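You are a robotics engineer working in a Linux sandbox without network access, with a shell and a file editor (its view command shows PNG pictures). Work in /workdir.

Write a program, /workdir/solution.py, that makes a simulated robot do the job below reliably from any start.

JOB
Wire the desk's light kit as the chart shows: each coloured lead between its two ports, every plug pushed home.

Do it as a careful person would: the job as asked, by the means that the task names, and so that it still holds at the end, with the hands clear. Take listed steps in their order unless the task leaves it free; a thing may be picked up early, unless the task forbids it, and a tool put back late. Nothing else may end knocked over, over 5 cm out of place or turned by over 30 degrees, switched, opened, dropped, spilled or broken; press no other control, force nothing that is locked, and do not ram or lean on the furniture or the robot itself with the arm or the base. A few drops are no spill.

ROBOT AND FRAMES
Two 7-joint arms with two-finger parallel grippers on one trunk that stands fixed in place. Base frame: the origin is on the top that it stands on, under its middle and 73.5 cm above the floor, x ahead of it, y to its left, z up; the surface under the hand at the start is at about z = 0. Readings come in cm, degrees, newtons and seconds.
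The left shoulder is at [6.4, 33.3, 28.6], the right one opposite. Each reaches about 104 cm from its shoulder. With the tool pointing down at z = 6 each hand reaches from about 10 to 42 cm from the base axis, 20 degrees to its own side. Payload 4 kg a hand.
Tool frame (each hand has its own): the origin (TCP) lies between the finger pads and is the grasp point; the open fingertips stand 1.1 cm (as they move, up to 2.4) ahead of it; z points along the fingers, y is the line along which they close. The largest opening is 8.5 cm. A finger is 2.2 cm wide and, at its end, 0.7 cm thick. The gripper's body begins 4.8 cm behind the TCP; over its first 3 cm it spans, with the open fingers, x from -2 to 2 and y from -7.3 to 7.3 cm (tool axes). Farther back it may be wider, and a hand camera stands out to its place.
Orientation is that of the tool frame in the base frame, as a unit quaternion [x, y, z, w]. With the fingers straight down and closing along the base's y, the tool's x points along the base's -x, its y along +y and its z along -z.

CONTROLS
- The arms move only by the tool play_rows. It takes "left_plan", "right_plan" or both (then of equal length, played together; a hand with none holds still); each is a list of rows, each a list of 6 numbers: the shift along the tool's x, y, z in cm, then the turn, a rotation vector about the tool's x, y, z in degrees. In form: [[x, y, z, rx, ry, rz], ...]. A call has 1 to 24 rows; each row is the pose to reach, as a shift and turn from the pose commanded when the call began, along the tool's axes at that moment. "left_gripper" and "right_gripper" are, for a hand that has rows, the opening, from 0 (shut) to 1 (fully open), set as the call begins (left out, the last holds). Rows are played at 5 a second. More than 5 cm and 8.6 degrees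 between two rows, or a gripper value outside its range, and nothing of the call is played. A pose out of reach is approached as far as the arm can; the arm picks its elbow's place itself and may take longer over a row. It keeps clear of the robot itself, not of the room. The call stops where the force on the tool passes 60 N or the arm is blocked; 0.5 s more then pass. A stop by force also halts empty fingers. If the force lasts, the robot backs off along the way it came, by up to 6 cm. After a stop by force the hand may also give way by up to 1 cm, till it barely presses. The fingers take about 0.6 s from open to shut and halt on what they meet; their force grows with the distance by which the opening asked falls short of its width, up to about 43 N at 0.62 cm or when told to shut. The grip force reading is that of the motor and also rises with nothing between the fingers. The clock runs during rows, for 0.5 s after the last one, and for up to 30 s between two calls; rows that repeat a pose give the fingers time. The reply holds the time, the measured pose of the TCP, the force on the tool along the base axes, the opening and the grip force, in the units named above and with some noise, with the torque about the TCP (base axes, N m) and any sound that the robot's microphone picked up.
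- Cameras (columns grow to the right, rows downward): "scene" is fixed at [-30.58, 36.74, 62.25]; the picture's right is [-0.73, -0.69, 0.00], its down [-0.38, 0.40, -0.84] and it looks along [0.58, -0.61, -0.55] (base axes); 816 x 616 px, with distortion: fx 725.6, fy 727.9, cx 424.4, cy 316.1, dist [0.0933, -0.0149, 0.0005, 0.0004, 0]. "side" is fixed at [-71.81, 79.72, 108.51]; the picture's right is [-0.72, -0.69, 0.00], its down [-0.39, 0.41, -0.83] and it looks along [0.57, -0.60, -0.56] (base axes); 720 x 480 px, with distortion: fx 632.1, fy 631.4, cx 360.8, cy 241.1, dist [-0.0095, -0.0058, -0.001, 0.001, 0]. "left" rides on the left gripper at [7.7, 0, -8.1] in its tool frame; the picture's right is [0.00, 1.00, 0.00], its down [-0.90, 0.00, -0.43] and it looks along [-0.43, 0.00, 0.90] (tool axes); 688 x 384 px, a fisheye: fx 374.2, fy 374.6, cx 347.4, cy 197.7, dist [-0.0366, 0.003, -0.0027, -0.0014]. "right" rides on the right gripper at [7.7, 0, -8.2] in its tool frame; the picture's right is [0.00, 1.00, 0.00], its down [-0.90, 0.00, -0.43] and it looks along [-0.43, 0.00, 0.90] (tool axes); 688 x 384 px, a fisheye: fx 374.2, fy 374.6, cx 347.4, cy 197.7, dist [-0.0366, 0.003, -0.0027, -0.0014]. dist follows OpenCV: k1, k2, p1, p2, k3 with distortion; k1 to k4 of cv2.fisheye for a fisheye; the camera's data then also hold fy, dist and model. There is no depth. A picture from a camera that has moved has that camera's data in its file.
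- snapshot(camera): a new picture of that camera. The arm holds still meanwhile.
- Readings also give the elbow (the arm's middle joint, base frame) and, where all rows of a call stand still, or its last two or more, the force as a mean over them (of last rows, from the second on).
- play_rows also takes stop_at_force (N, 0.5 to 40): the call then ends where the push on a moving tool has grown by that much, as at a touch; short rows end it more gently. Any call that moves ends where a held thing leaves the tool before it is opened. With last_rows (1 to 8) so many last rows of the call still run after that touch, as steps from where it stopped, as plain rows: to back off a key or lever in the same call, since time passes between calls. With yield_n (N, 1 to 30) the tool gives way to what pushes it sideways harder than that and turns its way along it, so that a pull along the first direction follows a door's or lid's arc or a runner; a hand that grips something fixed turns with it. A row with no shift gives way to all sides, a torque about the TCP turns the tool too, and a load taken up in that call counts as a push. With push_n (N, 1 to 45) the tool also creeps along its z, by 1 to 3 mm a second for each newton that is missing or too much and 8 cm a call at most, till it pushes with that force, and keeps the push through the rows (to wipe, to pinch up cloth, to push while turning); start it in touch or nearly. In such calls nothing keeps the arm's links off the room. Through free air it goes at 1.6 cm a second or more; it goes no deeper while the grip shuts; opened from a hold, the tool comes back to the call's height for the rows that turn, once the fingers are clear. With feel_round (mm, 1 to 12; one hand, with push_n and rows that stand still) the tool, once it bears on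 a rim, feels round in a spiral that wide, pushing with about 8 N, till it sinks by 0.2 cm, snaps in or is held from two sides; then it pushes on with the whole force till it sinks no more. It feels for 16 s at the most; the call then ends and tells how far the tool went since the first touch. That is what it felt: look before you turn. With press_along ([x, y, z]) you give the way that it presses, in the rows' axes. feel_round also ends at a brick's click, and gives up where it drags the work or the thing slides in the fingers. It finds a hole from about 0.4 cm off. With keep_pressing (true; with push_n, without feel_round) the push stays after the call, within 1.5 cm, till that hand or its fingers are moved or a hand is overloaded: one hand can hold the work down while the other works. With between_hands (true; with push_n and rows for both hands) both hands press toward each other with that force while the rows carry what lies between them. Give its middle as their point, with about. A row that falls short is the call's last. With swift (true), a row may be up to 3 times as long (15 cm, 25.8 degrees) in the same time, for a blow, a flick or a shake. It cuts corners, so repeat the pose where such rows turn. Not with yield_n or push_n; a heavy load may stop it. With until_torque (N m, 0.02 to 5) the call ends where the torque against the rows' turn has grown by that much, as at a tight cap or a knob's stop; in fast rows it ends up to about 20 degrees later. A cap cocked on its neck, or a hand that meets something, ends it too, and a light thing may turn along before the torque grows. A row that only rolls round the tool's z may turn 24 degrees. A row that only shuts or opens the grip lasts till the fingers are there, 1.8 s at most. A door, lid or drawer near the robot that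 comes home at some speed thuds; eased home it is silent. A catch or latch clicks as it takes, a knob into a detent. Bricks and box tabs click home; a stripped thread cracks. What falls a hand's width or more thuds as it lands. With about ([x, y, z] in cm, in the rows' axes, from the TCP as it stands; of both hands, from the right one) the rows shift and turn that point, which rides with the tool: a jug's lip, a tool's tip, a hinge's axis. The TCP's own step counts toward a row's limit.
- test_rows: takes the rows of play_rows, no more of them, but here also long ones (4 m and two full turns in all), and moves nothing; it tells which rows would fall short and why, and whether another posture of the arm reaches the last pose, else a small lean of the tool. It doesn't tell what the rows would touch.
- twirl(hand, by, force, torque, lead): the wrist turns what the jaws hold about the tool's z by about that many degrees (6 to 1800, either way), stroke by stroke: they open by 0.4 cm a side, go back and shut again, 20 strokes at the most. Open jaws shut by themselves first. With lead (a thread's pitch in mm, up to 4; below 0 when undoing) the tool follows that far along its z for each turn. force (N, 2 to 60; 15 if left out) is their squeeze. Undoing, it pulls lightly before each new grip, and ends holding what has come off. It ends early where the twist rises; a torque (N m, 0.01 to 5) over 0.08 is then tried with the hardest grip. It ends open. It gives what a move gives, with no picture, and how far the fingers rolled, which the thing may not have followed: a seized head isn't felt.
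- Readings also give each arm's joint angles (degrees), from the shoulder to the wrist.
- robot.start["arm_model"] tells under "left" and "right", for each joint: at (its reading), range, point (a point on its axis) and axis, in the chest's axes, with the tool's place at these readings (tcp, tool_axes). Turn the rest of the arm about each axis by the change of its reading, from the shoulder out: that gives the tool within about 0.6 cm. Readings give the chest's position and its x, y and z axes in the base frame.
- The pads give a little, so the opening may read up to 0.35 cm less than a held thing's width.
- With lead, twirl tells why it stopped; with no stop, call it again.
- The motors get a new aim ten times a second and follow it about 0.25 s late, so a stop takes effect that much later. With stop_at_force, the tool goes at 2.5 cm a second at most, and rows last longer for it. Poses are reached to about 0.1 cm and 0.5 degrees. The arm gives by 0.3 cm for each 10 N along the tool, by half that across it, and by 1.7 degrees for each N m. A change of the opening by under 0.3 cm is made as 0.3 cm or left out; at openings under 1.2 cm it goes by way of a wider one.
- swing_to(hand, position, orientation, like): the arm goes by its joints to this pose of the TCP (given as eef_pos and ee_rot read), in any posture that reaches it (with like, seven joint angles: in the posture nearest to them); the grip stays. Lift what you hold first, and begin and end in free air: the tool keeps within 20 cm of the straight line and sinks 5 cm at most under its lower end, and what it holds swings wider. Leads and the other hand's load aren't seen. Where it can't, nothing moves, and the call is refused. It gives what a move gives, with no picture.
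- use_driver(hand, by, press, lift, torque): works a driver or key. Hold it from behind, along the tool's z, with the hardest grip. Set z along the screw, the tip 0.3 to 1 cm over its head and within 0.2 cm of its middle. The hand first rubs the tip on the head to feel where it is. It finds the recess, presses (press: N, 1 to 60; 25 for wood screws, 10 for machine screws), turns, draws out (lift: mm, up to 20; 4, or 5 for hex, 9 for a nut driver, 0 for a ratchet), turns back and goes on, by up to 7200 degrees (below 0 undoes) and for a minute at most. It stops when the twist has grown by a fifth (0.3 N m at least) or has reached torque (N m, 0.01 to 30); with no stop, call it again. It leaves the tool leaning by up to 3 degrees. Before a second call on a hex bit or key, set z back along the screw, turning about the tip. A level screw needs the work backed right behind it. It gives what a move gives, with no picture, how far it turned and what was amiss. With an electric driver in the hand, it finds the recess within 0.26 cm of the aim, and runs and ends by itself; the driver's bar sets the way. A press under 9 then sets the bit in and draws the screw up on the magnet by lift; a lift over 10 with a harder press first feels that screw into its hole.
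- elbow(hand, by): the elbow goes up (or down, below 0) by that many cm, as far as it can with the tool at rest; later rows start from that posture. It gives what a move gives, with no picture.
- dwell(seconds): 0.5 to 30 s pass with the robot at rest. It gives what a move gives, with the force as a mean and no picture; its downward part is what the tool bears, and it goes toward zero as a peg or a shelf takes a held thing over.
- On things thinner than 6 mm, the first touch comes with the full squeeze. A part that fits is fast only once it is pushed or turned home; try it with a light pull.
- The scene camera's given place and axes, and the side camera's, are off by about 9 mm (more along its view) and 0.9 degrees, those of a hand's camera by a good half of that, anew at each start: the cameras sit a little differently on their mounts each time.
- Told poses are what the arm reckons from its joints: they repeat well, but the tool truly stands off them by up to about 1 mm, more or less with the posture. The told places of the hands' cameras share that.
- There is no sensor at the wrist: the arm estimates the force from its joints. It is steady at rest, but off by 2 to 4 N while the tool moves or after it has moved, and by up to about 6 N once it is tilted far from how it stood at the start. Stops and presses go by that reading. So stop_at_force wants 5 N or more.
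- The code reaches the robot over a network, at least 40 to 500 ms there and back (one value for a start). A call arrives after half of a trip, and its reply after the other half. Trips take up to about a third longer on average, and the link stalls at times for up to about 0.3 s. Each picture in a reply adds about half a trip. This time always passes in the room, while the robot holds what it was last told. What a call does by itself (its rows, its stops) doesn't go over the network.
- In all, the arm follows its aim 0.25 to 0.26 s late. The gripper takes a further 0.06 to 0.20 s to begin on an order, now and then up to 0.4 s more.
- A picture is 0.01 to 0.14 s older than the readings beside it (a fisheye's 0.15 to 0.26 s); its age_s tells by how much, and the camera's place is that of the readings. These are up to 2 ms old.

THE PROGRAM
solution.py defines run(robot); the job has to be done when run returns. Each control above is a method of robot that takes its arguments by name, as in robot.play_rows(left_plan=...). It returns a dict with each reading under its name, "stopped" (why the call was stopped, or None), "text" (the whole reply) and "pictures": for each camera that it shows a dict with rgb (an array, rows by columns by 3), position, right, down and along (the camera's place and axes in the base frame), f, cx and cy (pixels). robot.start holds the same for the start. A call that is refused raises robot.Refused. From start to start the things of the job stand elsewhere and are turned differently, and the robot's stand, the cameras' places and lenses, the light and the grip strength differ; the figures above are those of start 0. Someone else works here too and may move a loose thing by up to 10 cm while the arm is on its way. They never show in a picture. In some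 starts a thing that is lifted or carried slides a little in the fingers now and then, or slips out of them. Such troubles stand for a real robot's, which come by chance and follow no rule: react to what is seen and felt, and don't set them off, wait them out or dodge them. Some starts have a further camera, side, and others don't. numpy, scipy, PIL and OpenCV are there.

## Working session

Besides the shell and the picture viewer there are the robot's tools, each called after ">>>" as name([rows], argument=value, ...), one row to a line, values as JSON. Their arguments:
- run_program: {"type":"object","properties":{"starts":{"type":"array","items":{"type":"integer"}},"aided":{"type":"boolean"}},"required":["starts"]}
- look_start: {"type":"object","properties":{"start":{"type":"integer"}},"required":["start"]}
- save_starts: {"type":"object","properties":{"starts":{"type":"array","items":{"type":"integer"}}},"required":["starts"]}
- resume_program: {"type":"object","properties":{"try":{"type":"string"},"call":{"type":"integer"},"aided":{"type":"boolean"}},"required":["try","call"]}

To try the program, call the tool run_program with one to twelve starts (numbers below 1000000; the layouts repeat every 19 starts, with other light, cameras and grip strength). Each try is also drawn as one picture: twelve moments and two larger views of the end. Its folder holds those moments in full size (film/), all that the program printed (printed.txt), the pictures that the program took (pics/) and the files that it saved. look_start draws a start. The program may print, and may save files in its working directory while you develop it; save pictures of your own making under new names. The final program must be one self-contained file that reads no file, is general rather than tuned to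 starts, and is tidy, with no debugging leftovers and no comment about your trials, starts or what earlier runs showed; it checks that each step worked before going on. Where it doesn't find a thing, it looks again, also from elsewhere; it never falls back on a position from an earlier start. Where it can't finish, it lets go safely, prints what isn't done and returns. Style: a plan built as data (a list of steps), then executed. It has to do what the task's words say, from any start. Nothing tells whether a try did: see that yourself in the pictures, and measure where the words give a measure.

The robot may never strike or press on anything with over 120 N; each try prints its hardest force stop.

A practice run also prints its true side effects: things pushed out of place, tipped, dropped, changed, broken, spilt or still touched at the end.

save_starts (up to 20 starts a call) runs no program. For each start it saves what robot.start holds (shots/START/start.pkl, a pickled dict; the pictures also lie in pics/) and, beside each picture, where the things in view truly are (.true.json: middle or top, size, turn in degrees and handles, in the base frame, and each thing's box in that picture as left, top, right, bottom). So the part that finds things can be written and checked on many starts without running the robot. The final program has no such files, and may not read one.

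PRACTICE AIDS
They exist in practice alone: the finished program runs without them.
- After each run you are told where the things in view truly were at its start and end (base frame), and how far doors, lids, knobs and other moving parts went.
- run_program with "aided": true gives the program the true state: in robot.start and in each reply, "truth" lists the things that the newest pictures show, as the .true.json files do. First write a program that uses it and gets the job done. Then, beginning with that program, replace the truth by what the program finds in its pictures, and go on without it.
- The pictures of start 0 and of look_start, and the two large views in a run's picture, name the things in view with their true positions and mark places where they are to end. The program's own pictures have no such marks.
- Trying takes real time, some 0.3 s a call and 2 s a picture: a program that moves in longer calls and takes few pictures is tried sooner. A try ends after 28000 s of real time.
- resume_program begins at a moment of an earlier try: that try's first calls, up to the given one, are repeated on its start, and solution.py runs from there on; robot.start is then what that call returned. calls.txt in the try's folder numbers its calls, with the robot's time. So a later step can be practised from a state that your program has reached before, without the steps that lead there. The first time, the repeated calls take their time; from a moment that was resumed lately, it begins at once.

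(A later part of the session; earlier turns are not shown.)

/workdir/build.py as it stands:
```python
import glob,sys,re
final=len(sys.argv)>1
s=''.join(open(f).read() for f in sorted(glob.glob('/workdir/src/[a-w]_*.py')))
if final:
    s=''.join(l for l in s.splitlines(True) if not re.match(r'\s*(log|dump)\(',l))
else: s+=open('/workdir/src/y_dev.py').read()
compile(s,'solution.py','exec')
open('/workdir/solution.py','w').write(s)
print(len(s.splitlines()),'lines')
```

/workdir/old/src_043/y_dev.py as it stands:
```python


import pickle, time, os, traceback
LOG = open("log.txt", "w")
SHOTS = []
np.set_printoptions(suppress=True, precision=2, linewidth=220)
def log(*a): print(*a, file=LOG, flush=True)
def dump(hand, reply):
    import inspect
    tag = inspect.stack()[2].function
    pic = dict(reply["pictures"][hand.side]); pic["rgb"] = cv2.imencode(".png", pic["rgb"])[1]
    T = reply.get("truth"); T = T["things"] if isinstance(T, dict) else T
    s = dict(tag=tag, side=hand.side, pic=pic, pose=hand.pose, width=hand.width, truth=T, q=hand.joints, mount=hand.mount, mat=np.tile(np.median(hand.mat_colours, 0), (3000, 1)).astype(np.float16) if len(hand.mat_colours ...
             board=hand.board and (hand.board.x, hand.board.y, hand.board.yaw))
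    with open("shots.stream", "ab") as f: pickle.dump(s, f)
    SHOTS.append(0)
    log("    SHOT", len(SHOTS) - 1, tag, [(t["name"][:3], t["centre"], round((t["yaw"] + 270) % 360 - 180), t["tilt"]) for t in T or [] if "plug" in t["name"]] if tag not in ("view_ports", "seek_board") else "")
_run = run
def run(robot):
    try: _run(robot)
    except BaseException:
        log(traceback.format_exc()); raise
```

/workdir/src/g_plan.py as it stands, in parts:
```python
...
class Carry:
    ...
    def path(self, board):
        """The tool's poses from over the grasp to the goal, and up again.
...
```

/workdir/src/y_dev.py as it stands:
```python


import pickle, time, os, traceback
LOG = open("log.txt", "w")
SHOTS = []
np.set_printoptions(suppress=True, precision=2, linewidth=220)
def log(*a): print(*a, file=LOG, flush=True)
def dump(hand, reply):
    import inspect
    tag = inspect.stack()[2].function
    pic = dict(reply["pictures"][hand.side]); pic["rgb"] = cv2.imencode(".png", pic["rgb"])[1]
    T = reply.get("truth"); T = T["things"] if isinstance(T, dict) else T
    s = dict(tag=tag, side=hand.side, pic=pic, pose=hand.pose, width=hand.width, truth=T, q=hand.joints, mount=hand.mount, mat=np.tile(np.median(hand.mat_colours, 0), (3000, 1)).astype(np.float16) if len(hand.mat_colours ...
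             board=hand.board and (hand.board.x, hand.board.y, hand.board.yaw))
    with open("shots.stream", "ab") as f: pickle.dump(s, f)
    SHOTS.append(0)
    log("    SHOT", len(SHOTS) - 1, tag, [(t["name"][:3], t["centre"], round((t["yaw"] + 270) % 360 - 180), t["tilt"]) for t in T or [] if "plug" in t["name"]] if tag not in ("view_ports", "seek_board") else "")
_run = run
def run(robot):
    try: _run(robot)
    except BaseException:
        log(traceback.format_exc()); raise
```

View /workdir/v/m643c.png

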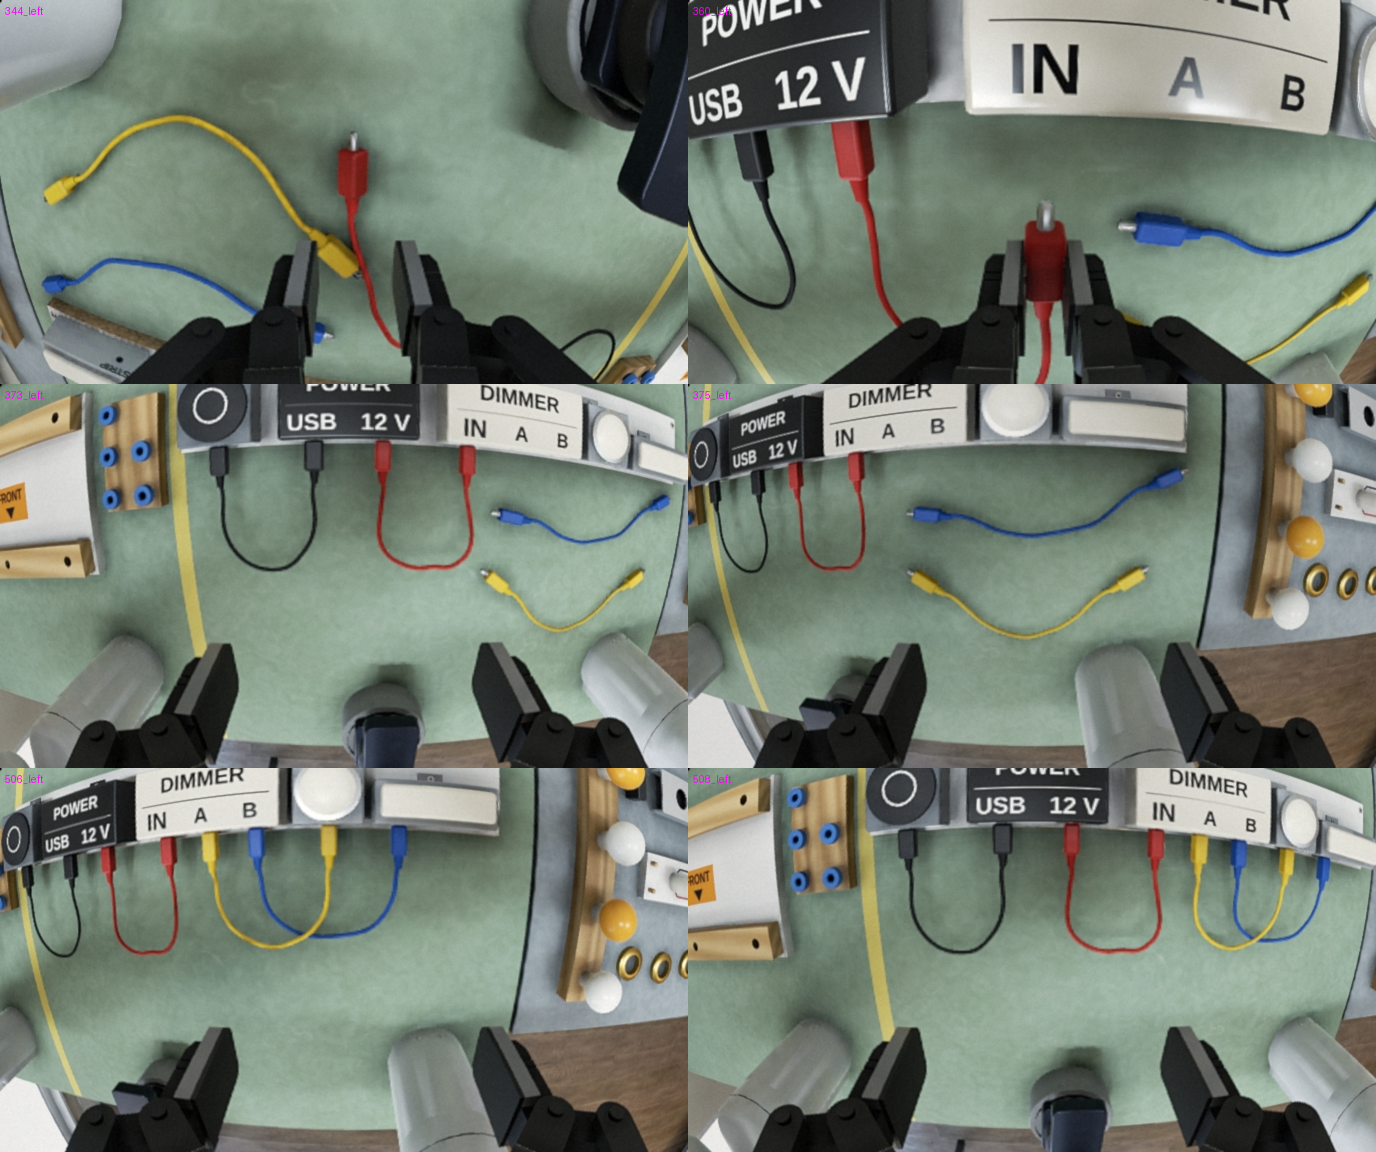

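```bash
cd /workdir; python - <<'E'
from PIL import Image, ImageDraw
import glob,os
fs=sorted(glob.glob('runs/043_start684/pics/*.png'))
fs=[f for f in fs if int(os.path.basename(f)[:3])>55]
print([os.path.basename(f)[:-4] for f in fs])
W,H=500,279
fs=fs[:24]
im=Image.new('RGB',(W*4,H*6))
for k,f in enumerate(fs):
    p=Image.open(f).convert('RGB').resize((W,H),Image.LANCZOS)
    ImageDraw.Draw(p).text((5,5),os.path.basename(f),fill=(255,0,255))
    im.paste(p,(W*(k%4),H*(k//4)))
im.save('v/m684.png')
E
```

```text
['059_left', '062_left', '067_left', '086_left', '088_left', '093_left', '102_left', '118_left', '120_left', '125_left', '142_left', '144_left', '149_left', '164_left', '166_left', '171_left', '179_left', '193_left', '195_left', '200_left', '207_left', '221_left', '223_left', '228_left', '236_left', '249_left', '252_left', '260_right', '267_right', '281_right', '283_right', '291_left', '306_left', '308_left', '312_left', '321_left', '335_left', '337_left', '341_left', '348_left', '362_left', '364_left', '368_left', '376_left', '389_left', '391_left']
```

View /workdir/v/m684.png

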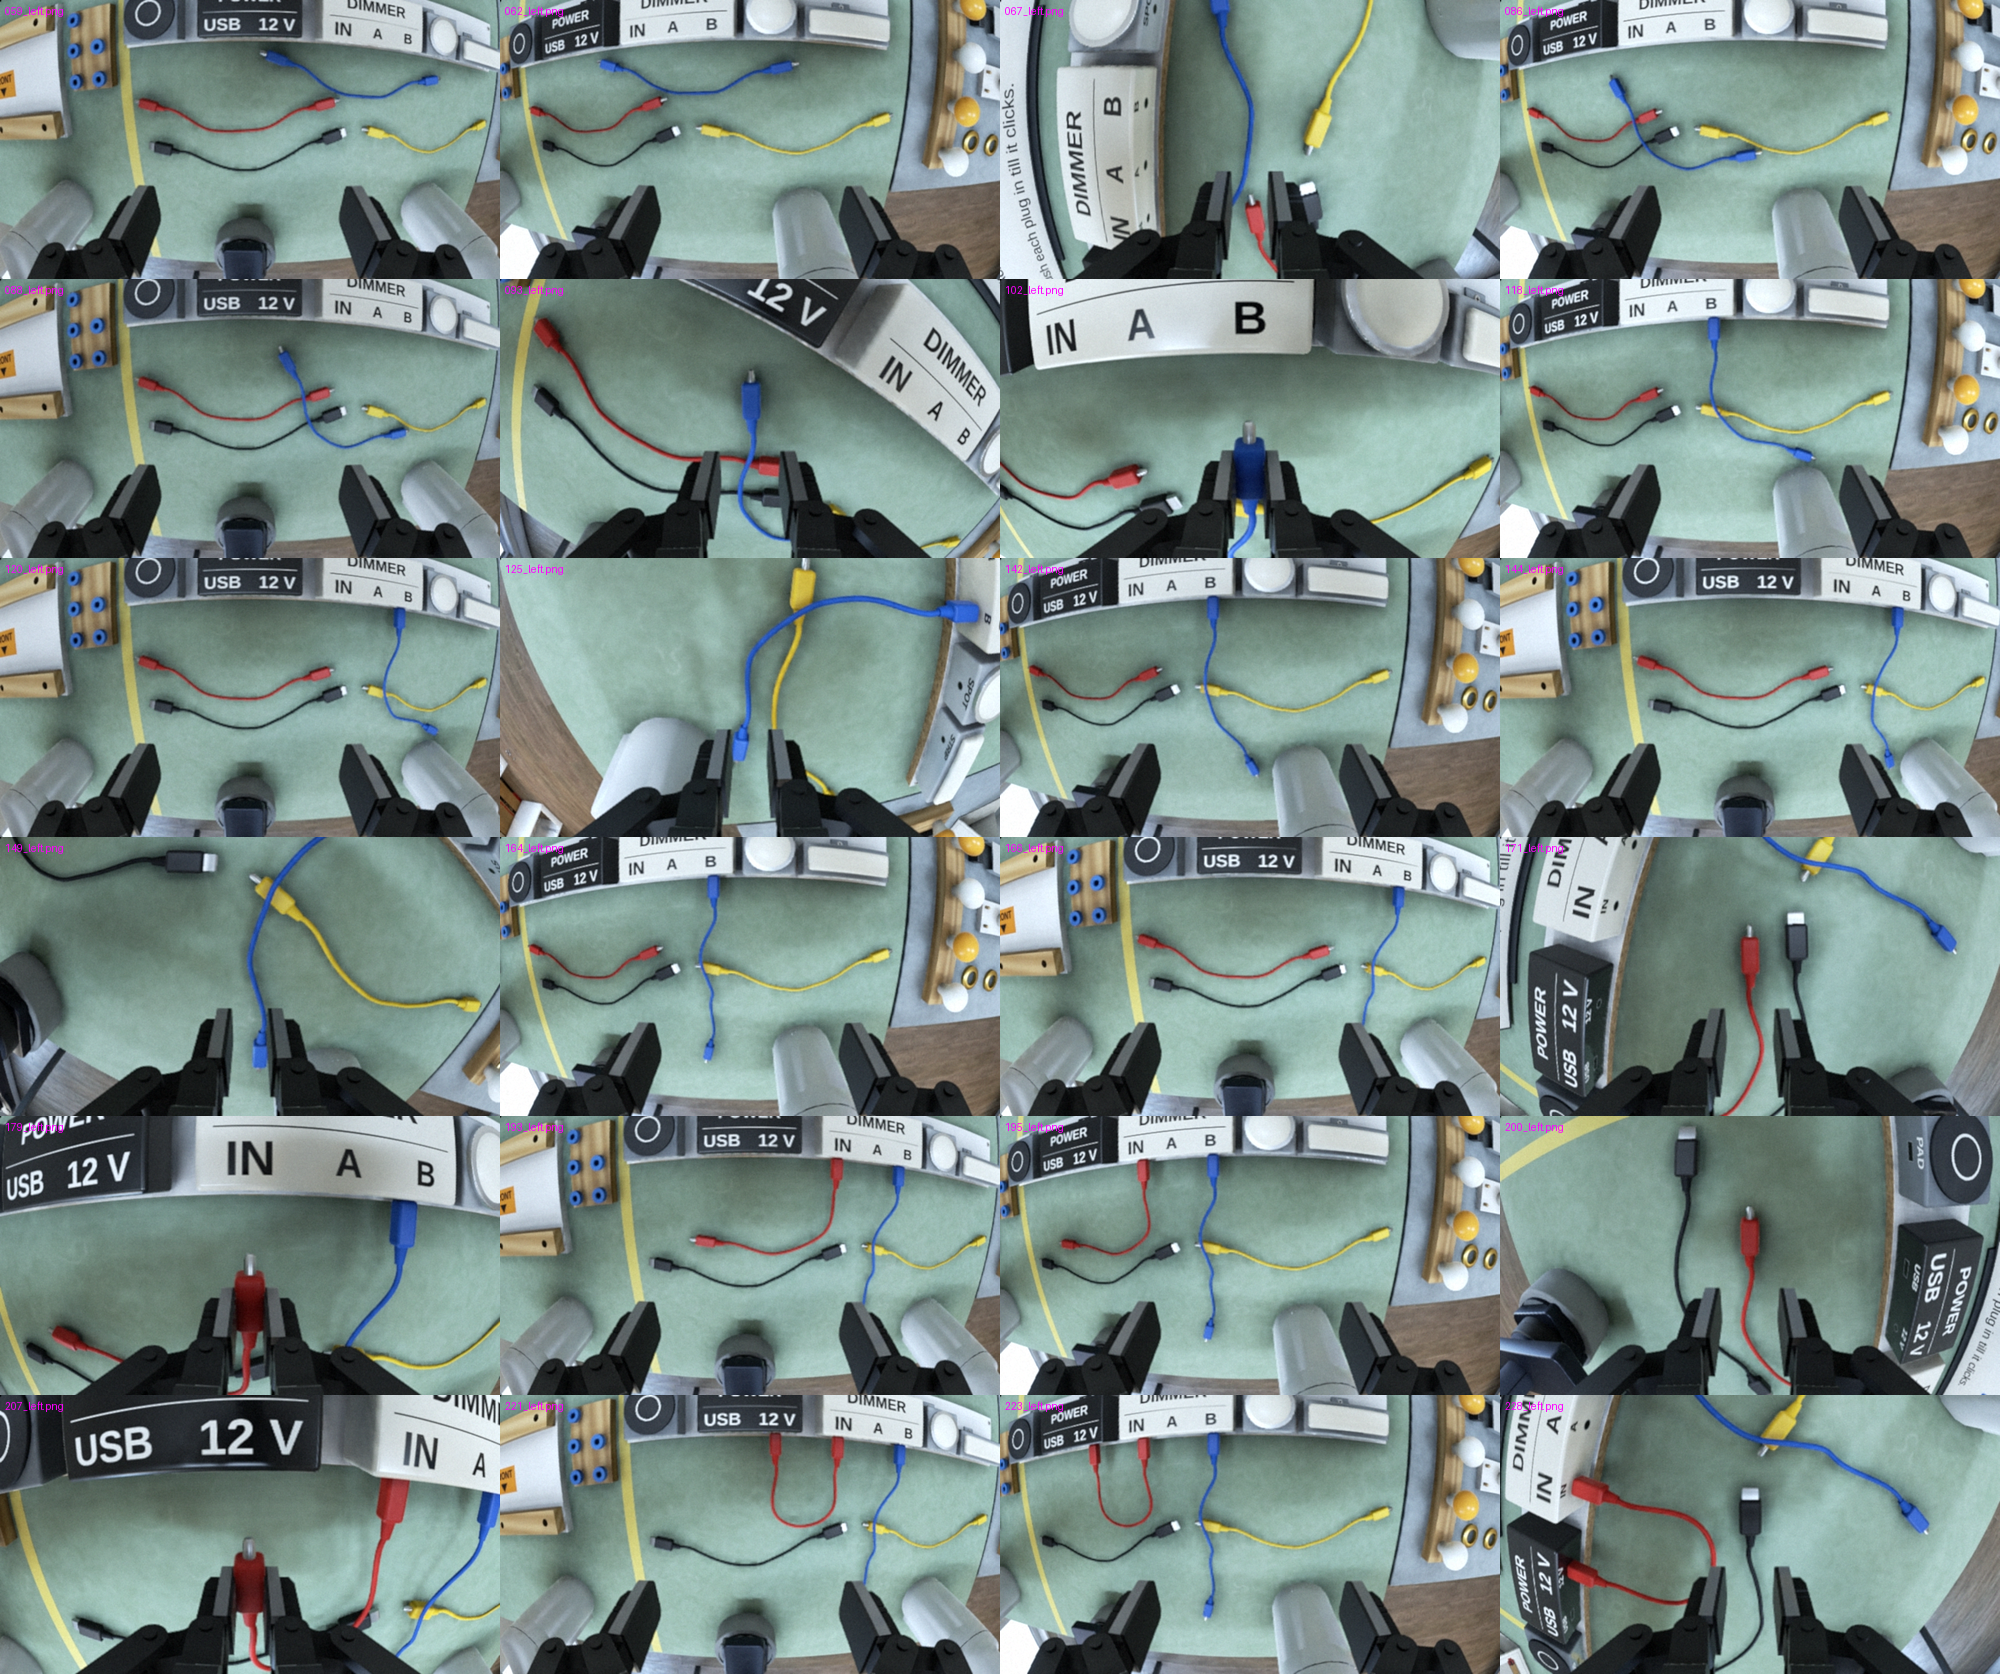

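```bash
cd /workdir; python - <<'E'
from PIL import Image, ImageDraw
names=['283_right','291_left','306_left','312_left','321_left','335_left','341_left','362_left','391_left']
W,H=688,384
im=Image.new('RGB',(W*3,H*3))
for k,n in enumerate(names):
    p=Image.open(f'runs/043_start684/pics/{n}.png').convert('RGB')
    ImageDraw.Draw(p).text((5,5),n,fill=(255,0,255))
    im.paste(p,(W*(k%3),H*(k//3)))
im.save('v/m684b.png')
E
```

```text
(no output)
```

View /workdir/v/m684b.png

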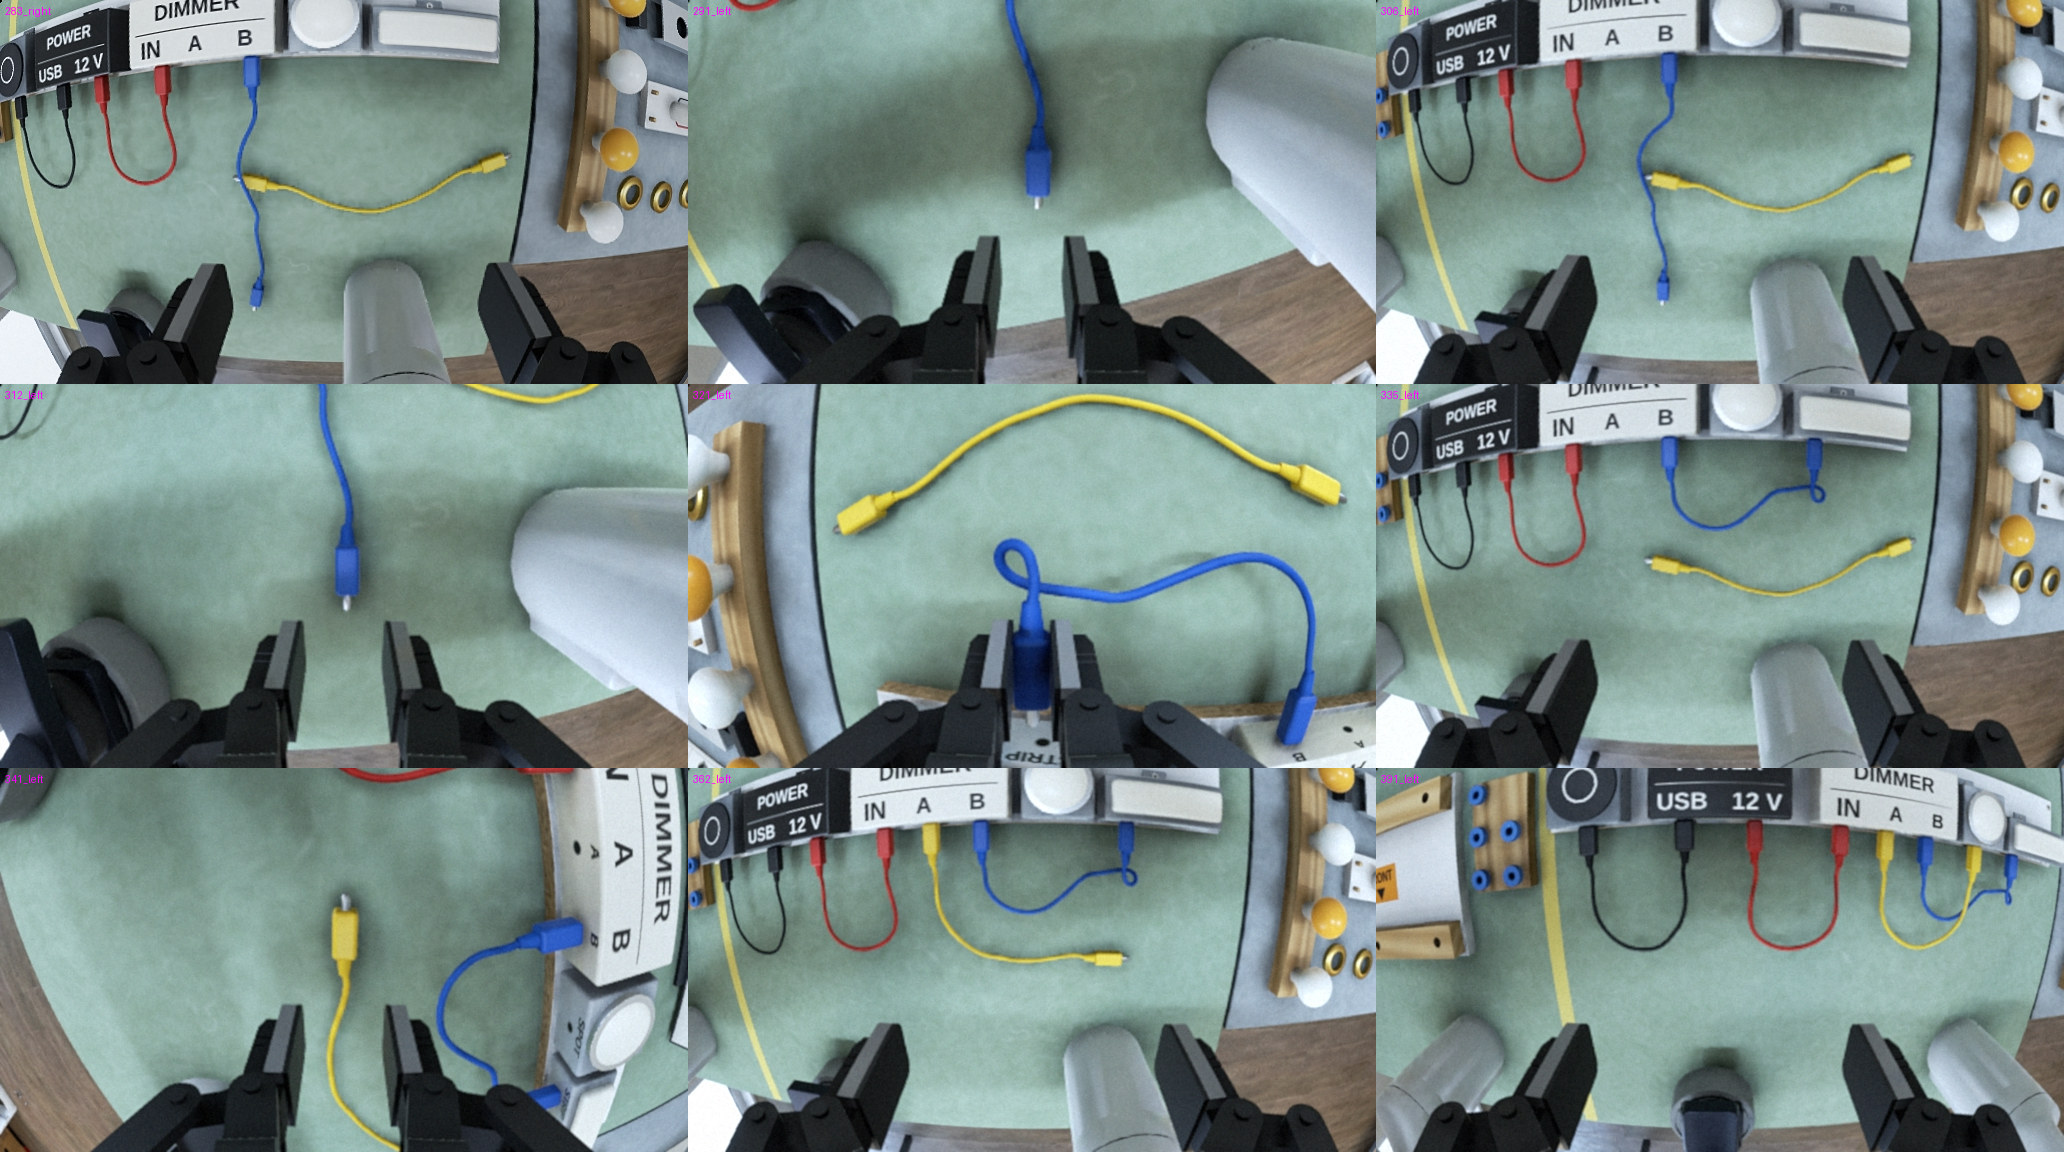

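```bash
cd /workdir && python build.py final && python unused.py; grep -nE "log\(|dump\(|pickle|open\(|truth" solution.py; awk 'length>120' solution.py | wc -l; cp -r src old/src_046; cp solution.py old/solution_final_046.py; diff old/solution_final_043.py solution.py
```

```text
1720 lines
def run
0
1565c1565,1566
<         self.held = Plug(carry.plug.colour, (carry.plug.centre - hand.pose[0]) @ R * [1, 0, 1], R.T @ carry.plug.axes)
---
>         if carry.cord_point is None and not carry.plug.port and 0.22 <= self.excess() < 0.65:
>             self.square_up()
1566a1568,1593
>         self.held = Plug(carry.plug.colour, (carry.plug.centre - hand.pose[0]) @ R * [1, 0, 1], R.T @ carry.plug.axes)
> 
>     def square_up(self):
>         """Turns a plug that is caught by two edges flat against the pads, by pinching it with the hand rolled.
> 
>         Its cord's twist would stand it on edge again, so the fingers go back to the planned grasp barely loosened.
>         """
>         hand, plug, (p, R) = self.hand, self.carry.plug, self.carry.grasp
>         axis, higher, opening = plug.centre + 0.25 * UP, (p + 0.6 * UP, R), hand.width + 0.35
>         for roll in (20, -20):
>             rolled = carried(higher, (axis, plug.axes), (axis, plug.axes @ turn(roll=roll)))
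>             if clearance(*batch([rolled]), opening, furniture(hand.board))[0] > 0.3 and hand.can_follow(rolled):
>                 self.pinch_again(opening, rolled)
>                 if self.has_hold() and hand.move(higher, step=0.4, stop_at_force=7):
>                     self.pinch_again(hand.width + 0.35, (p, R))
>                     return
>         raise Setback("the plug is not square in the fingers")
> 
>     def pinch_again(self, opening, pose):
>         self.hand.grip(opening)
>         require(self.hand.move(pose, step=0.4, stop_at_force=7), "the fingers ran into something")
>         self.hand.grip(0)
> 
>     def excess(self):
>         """By how much the opening is wider than the plug that is being carried."""
>         return self.hand.width - 2 * half_body(self.carry.plug.colour)[1]
1570,1572c1597
<         if self.carry.cord_point is not None:
<             return 0.12 < self.hand.width < 0.8
<         return abs(self.hand.width - 2 * half_body(self.held.colour)[1]) < 0.22
---
>         return abs(self.excess()) < 0.22 if self.carry.cord_point is None else 0.12 < self.hand.width < 0.8
```

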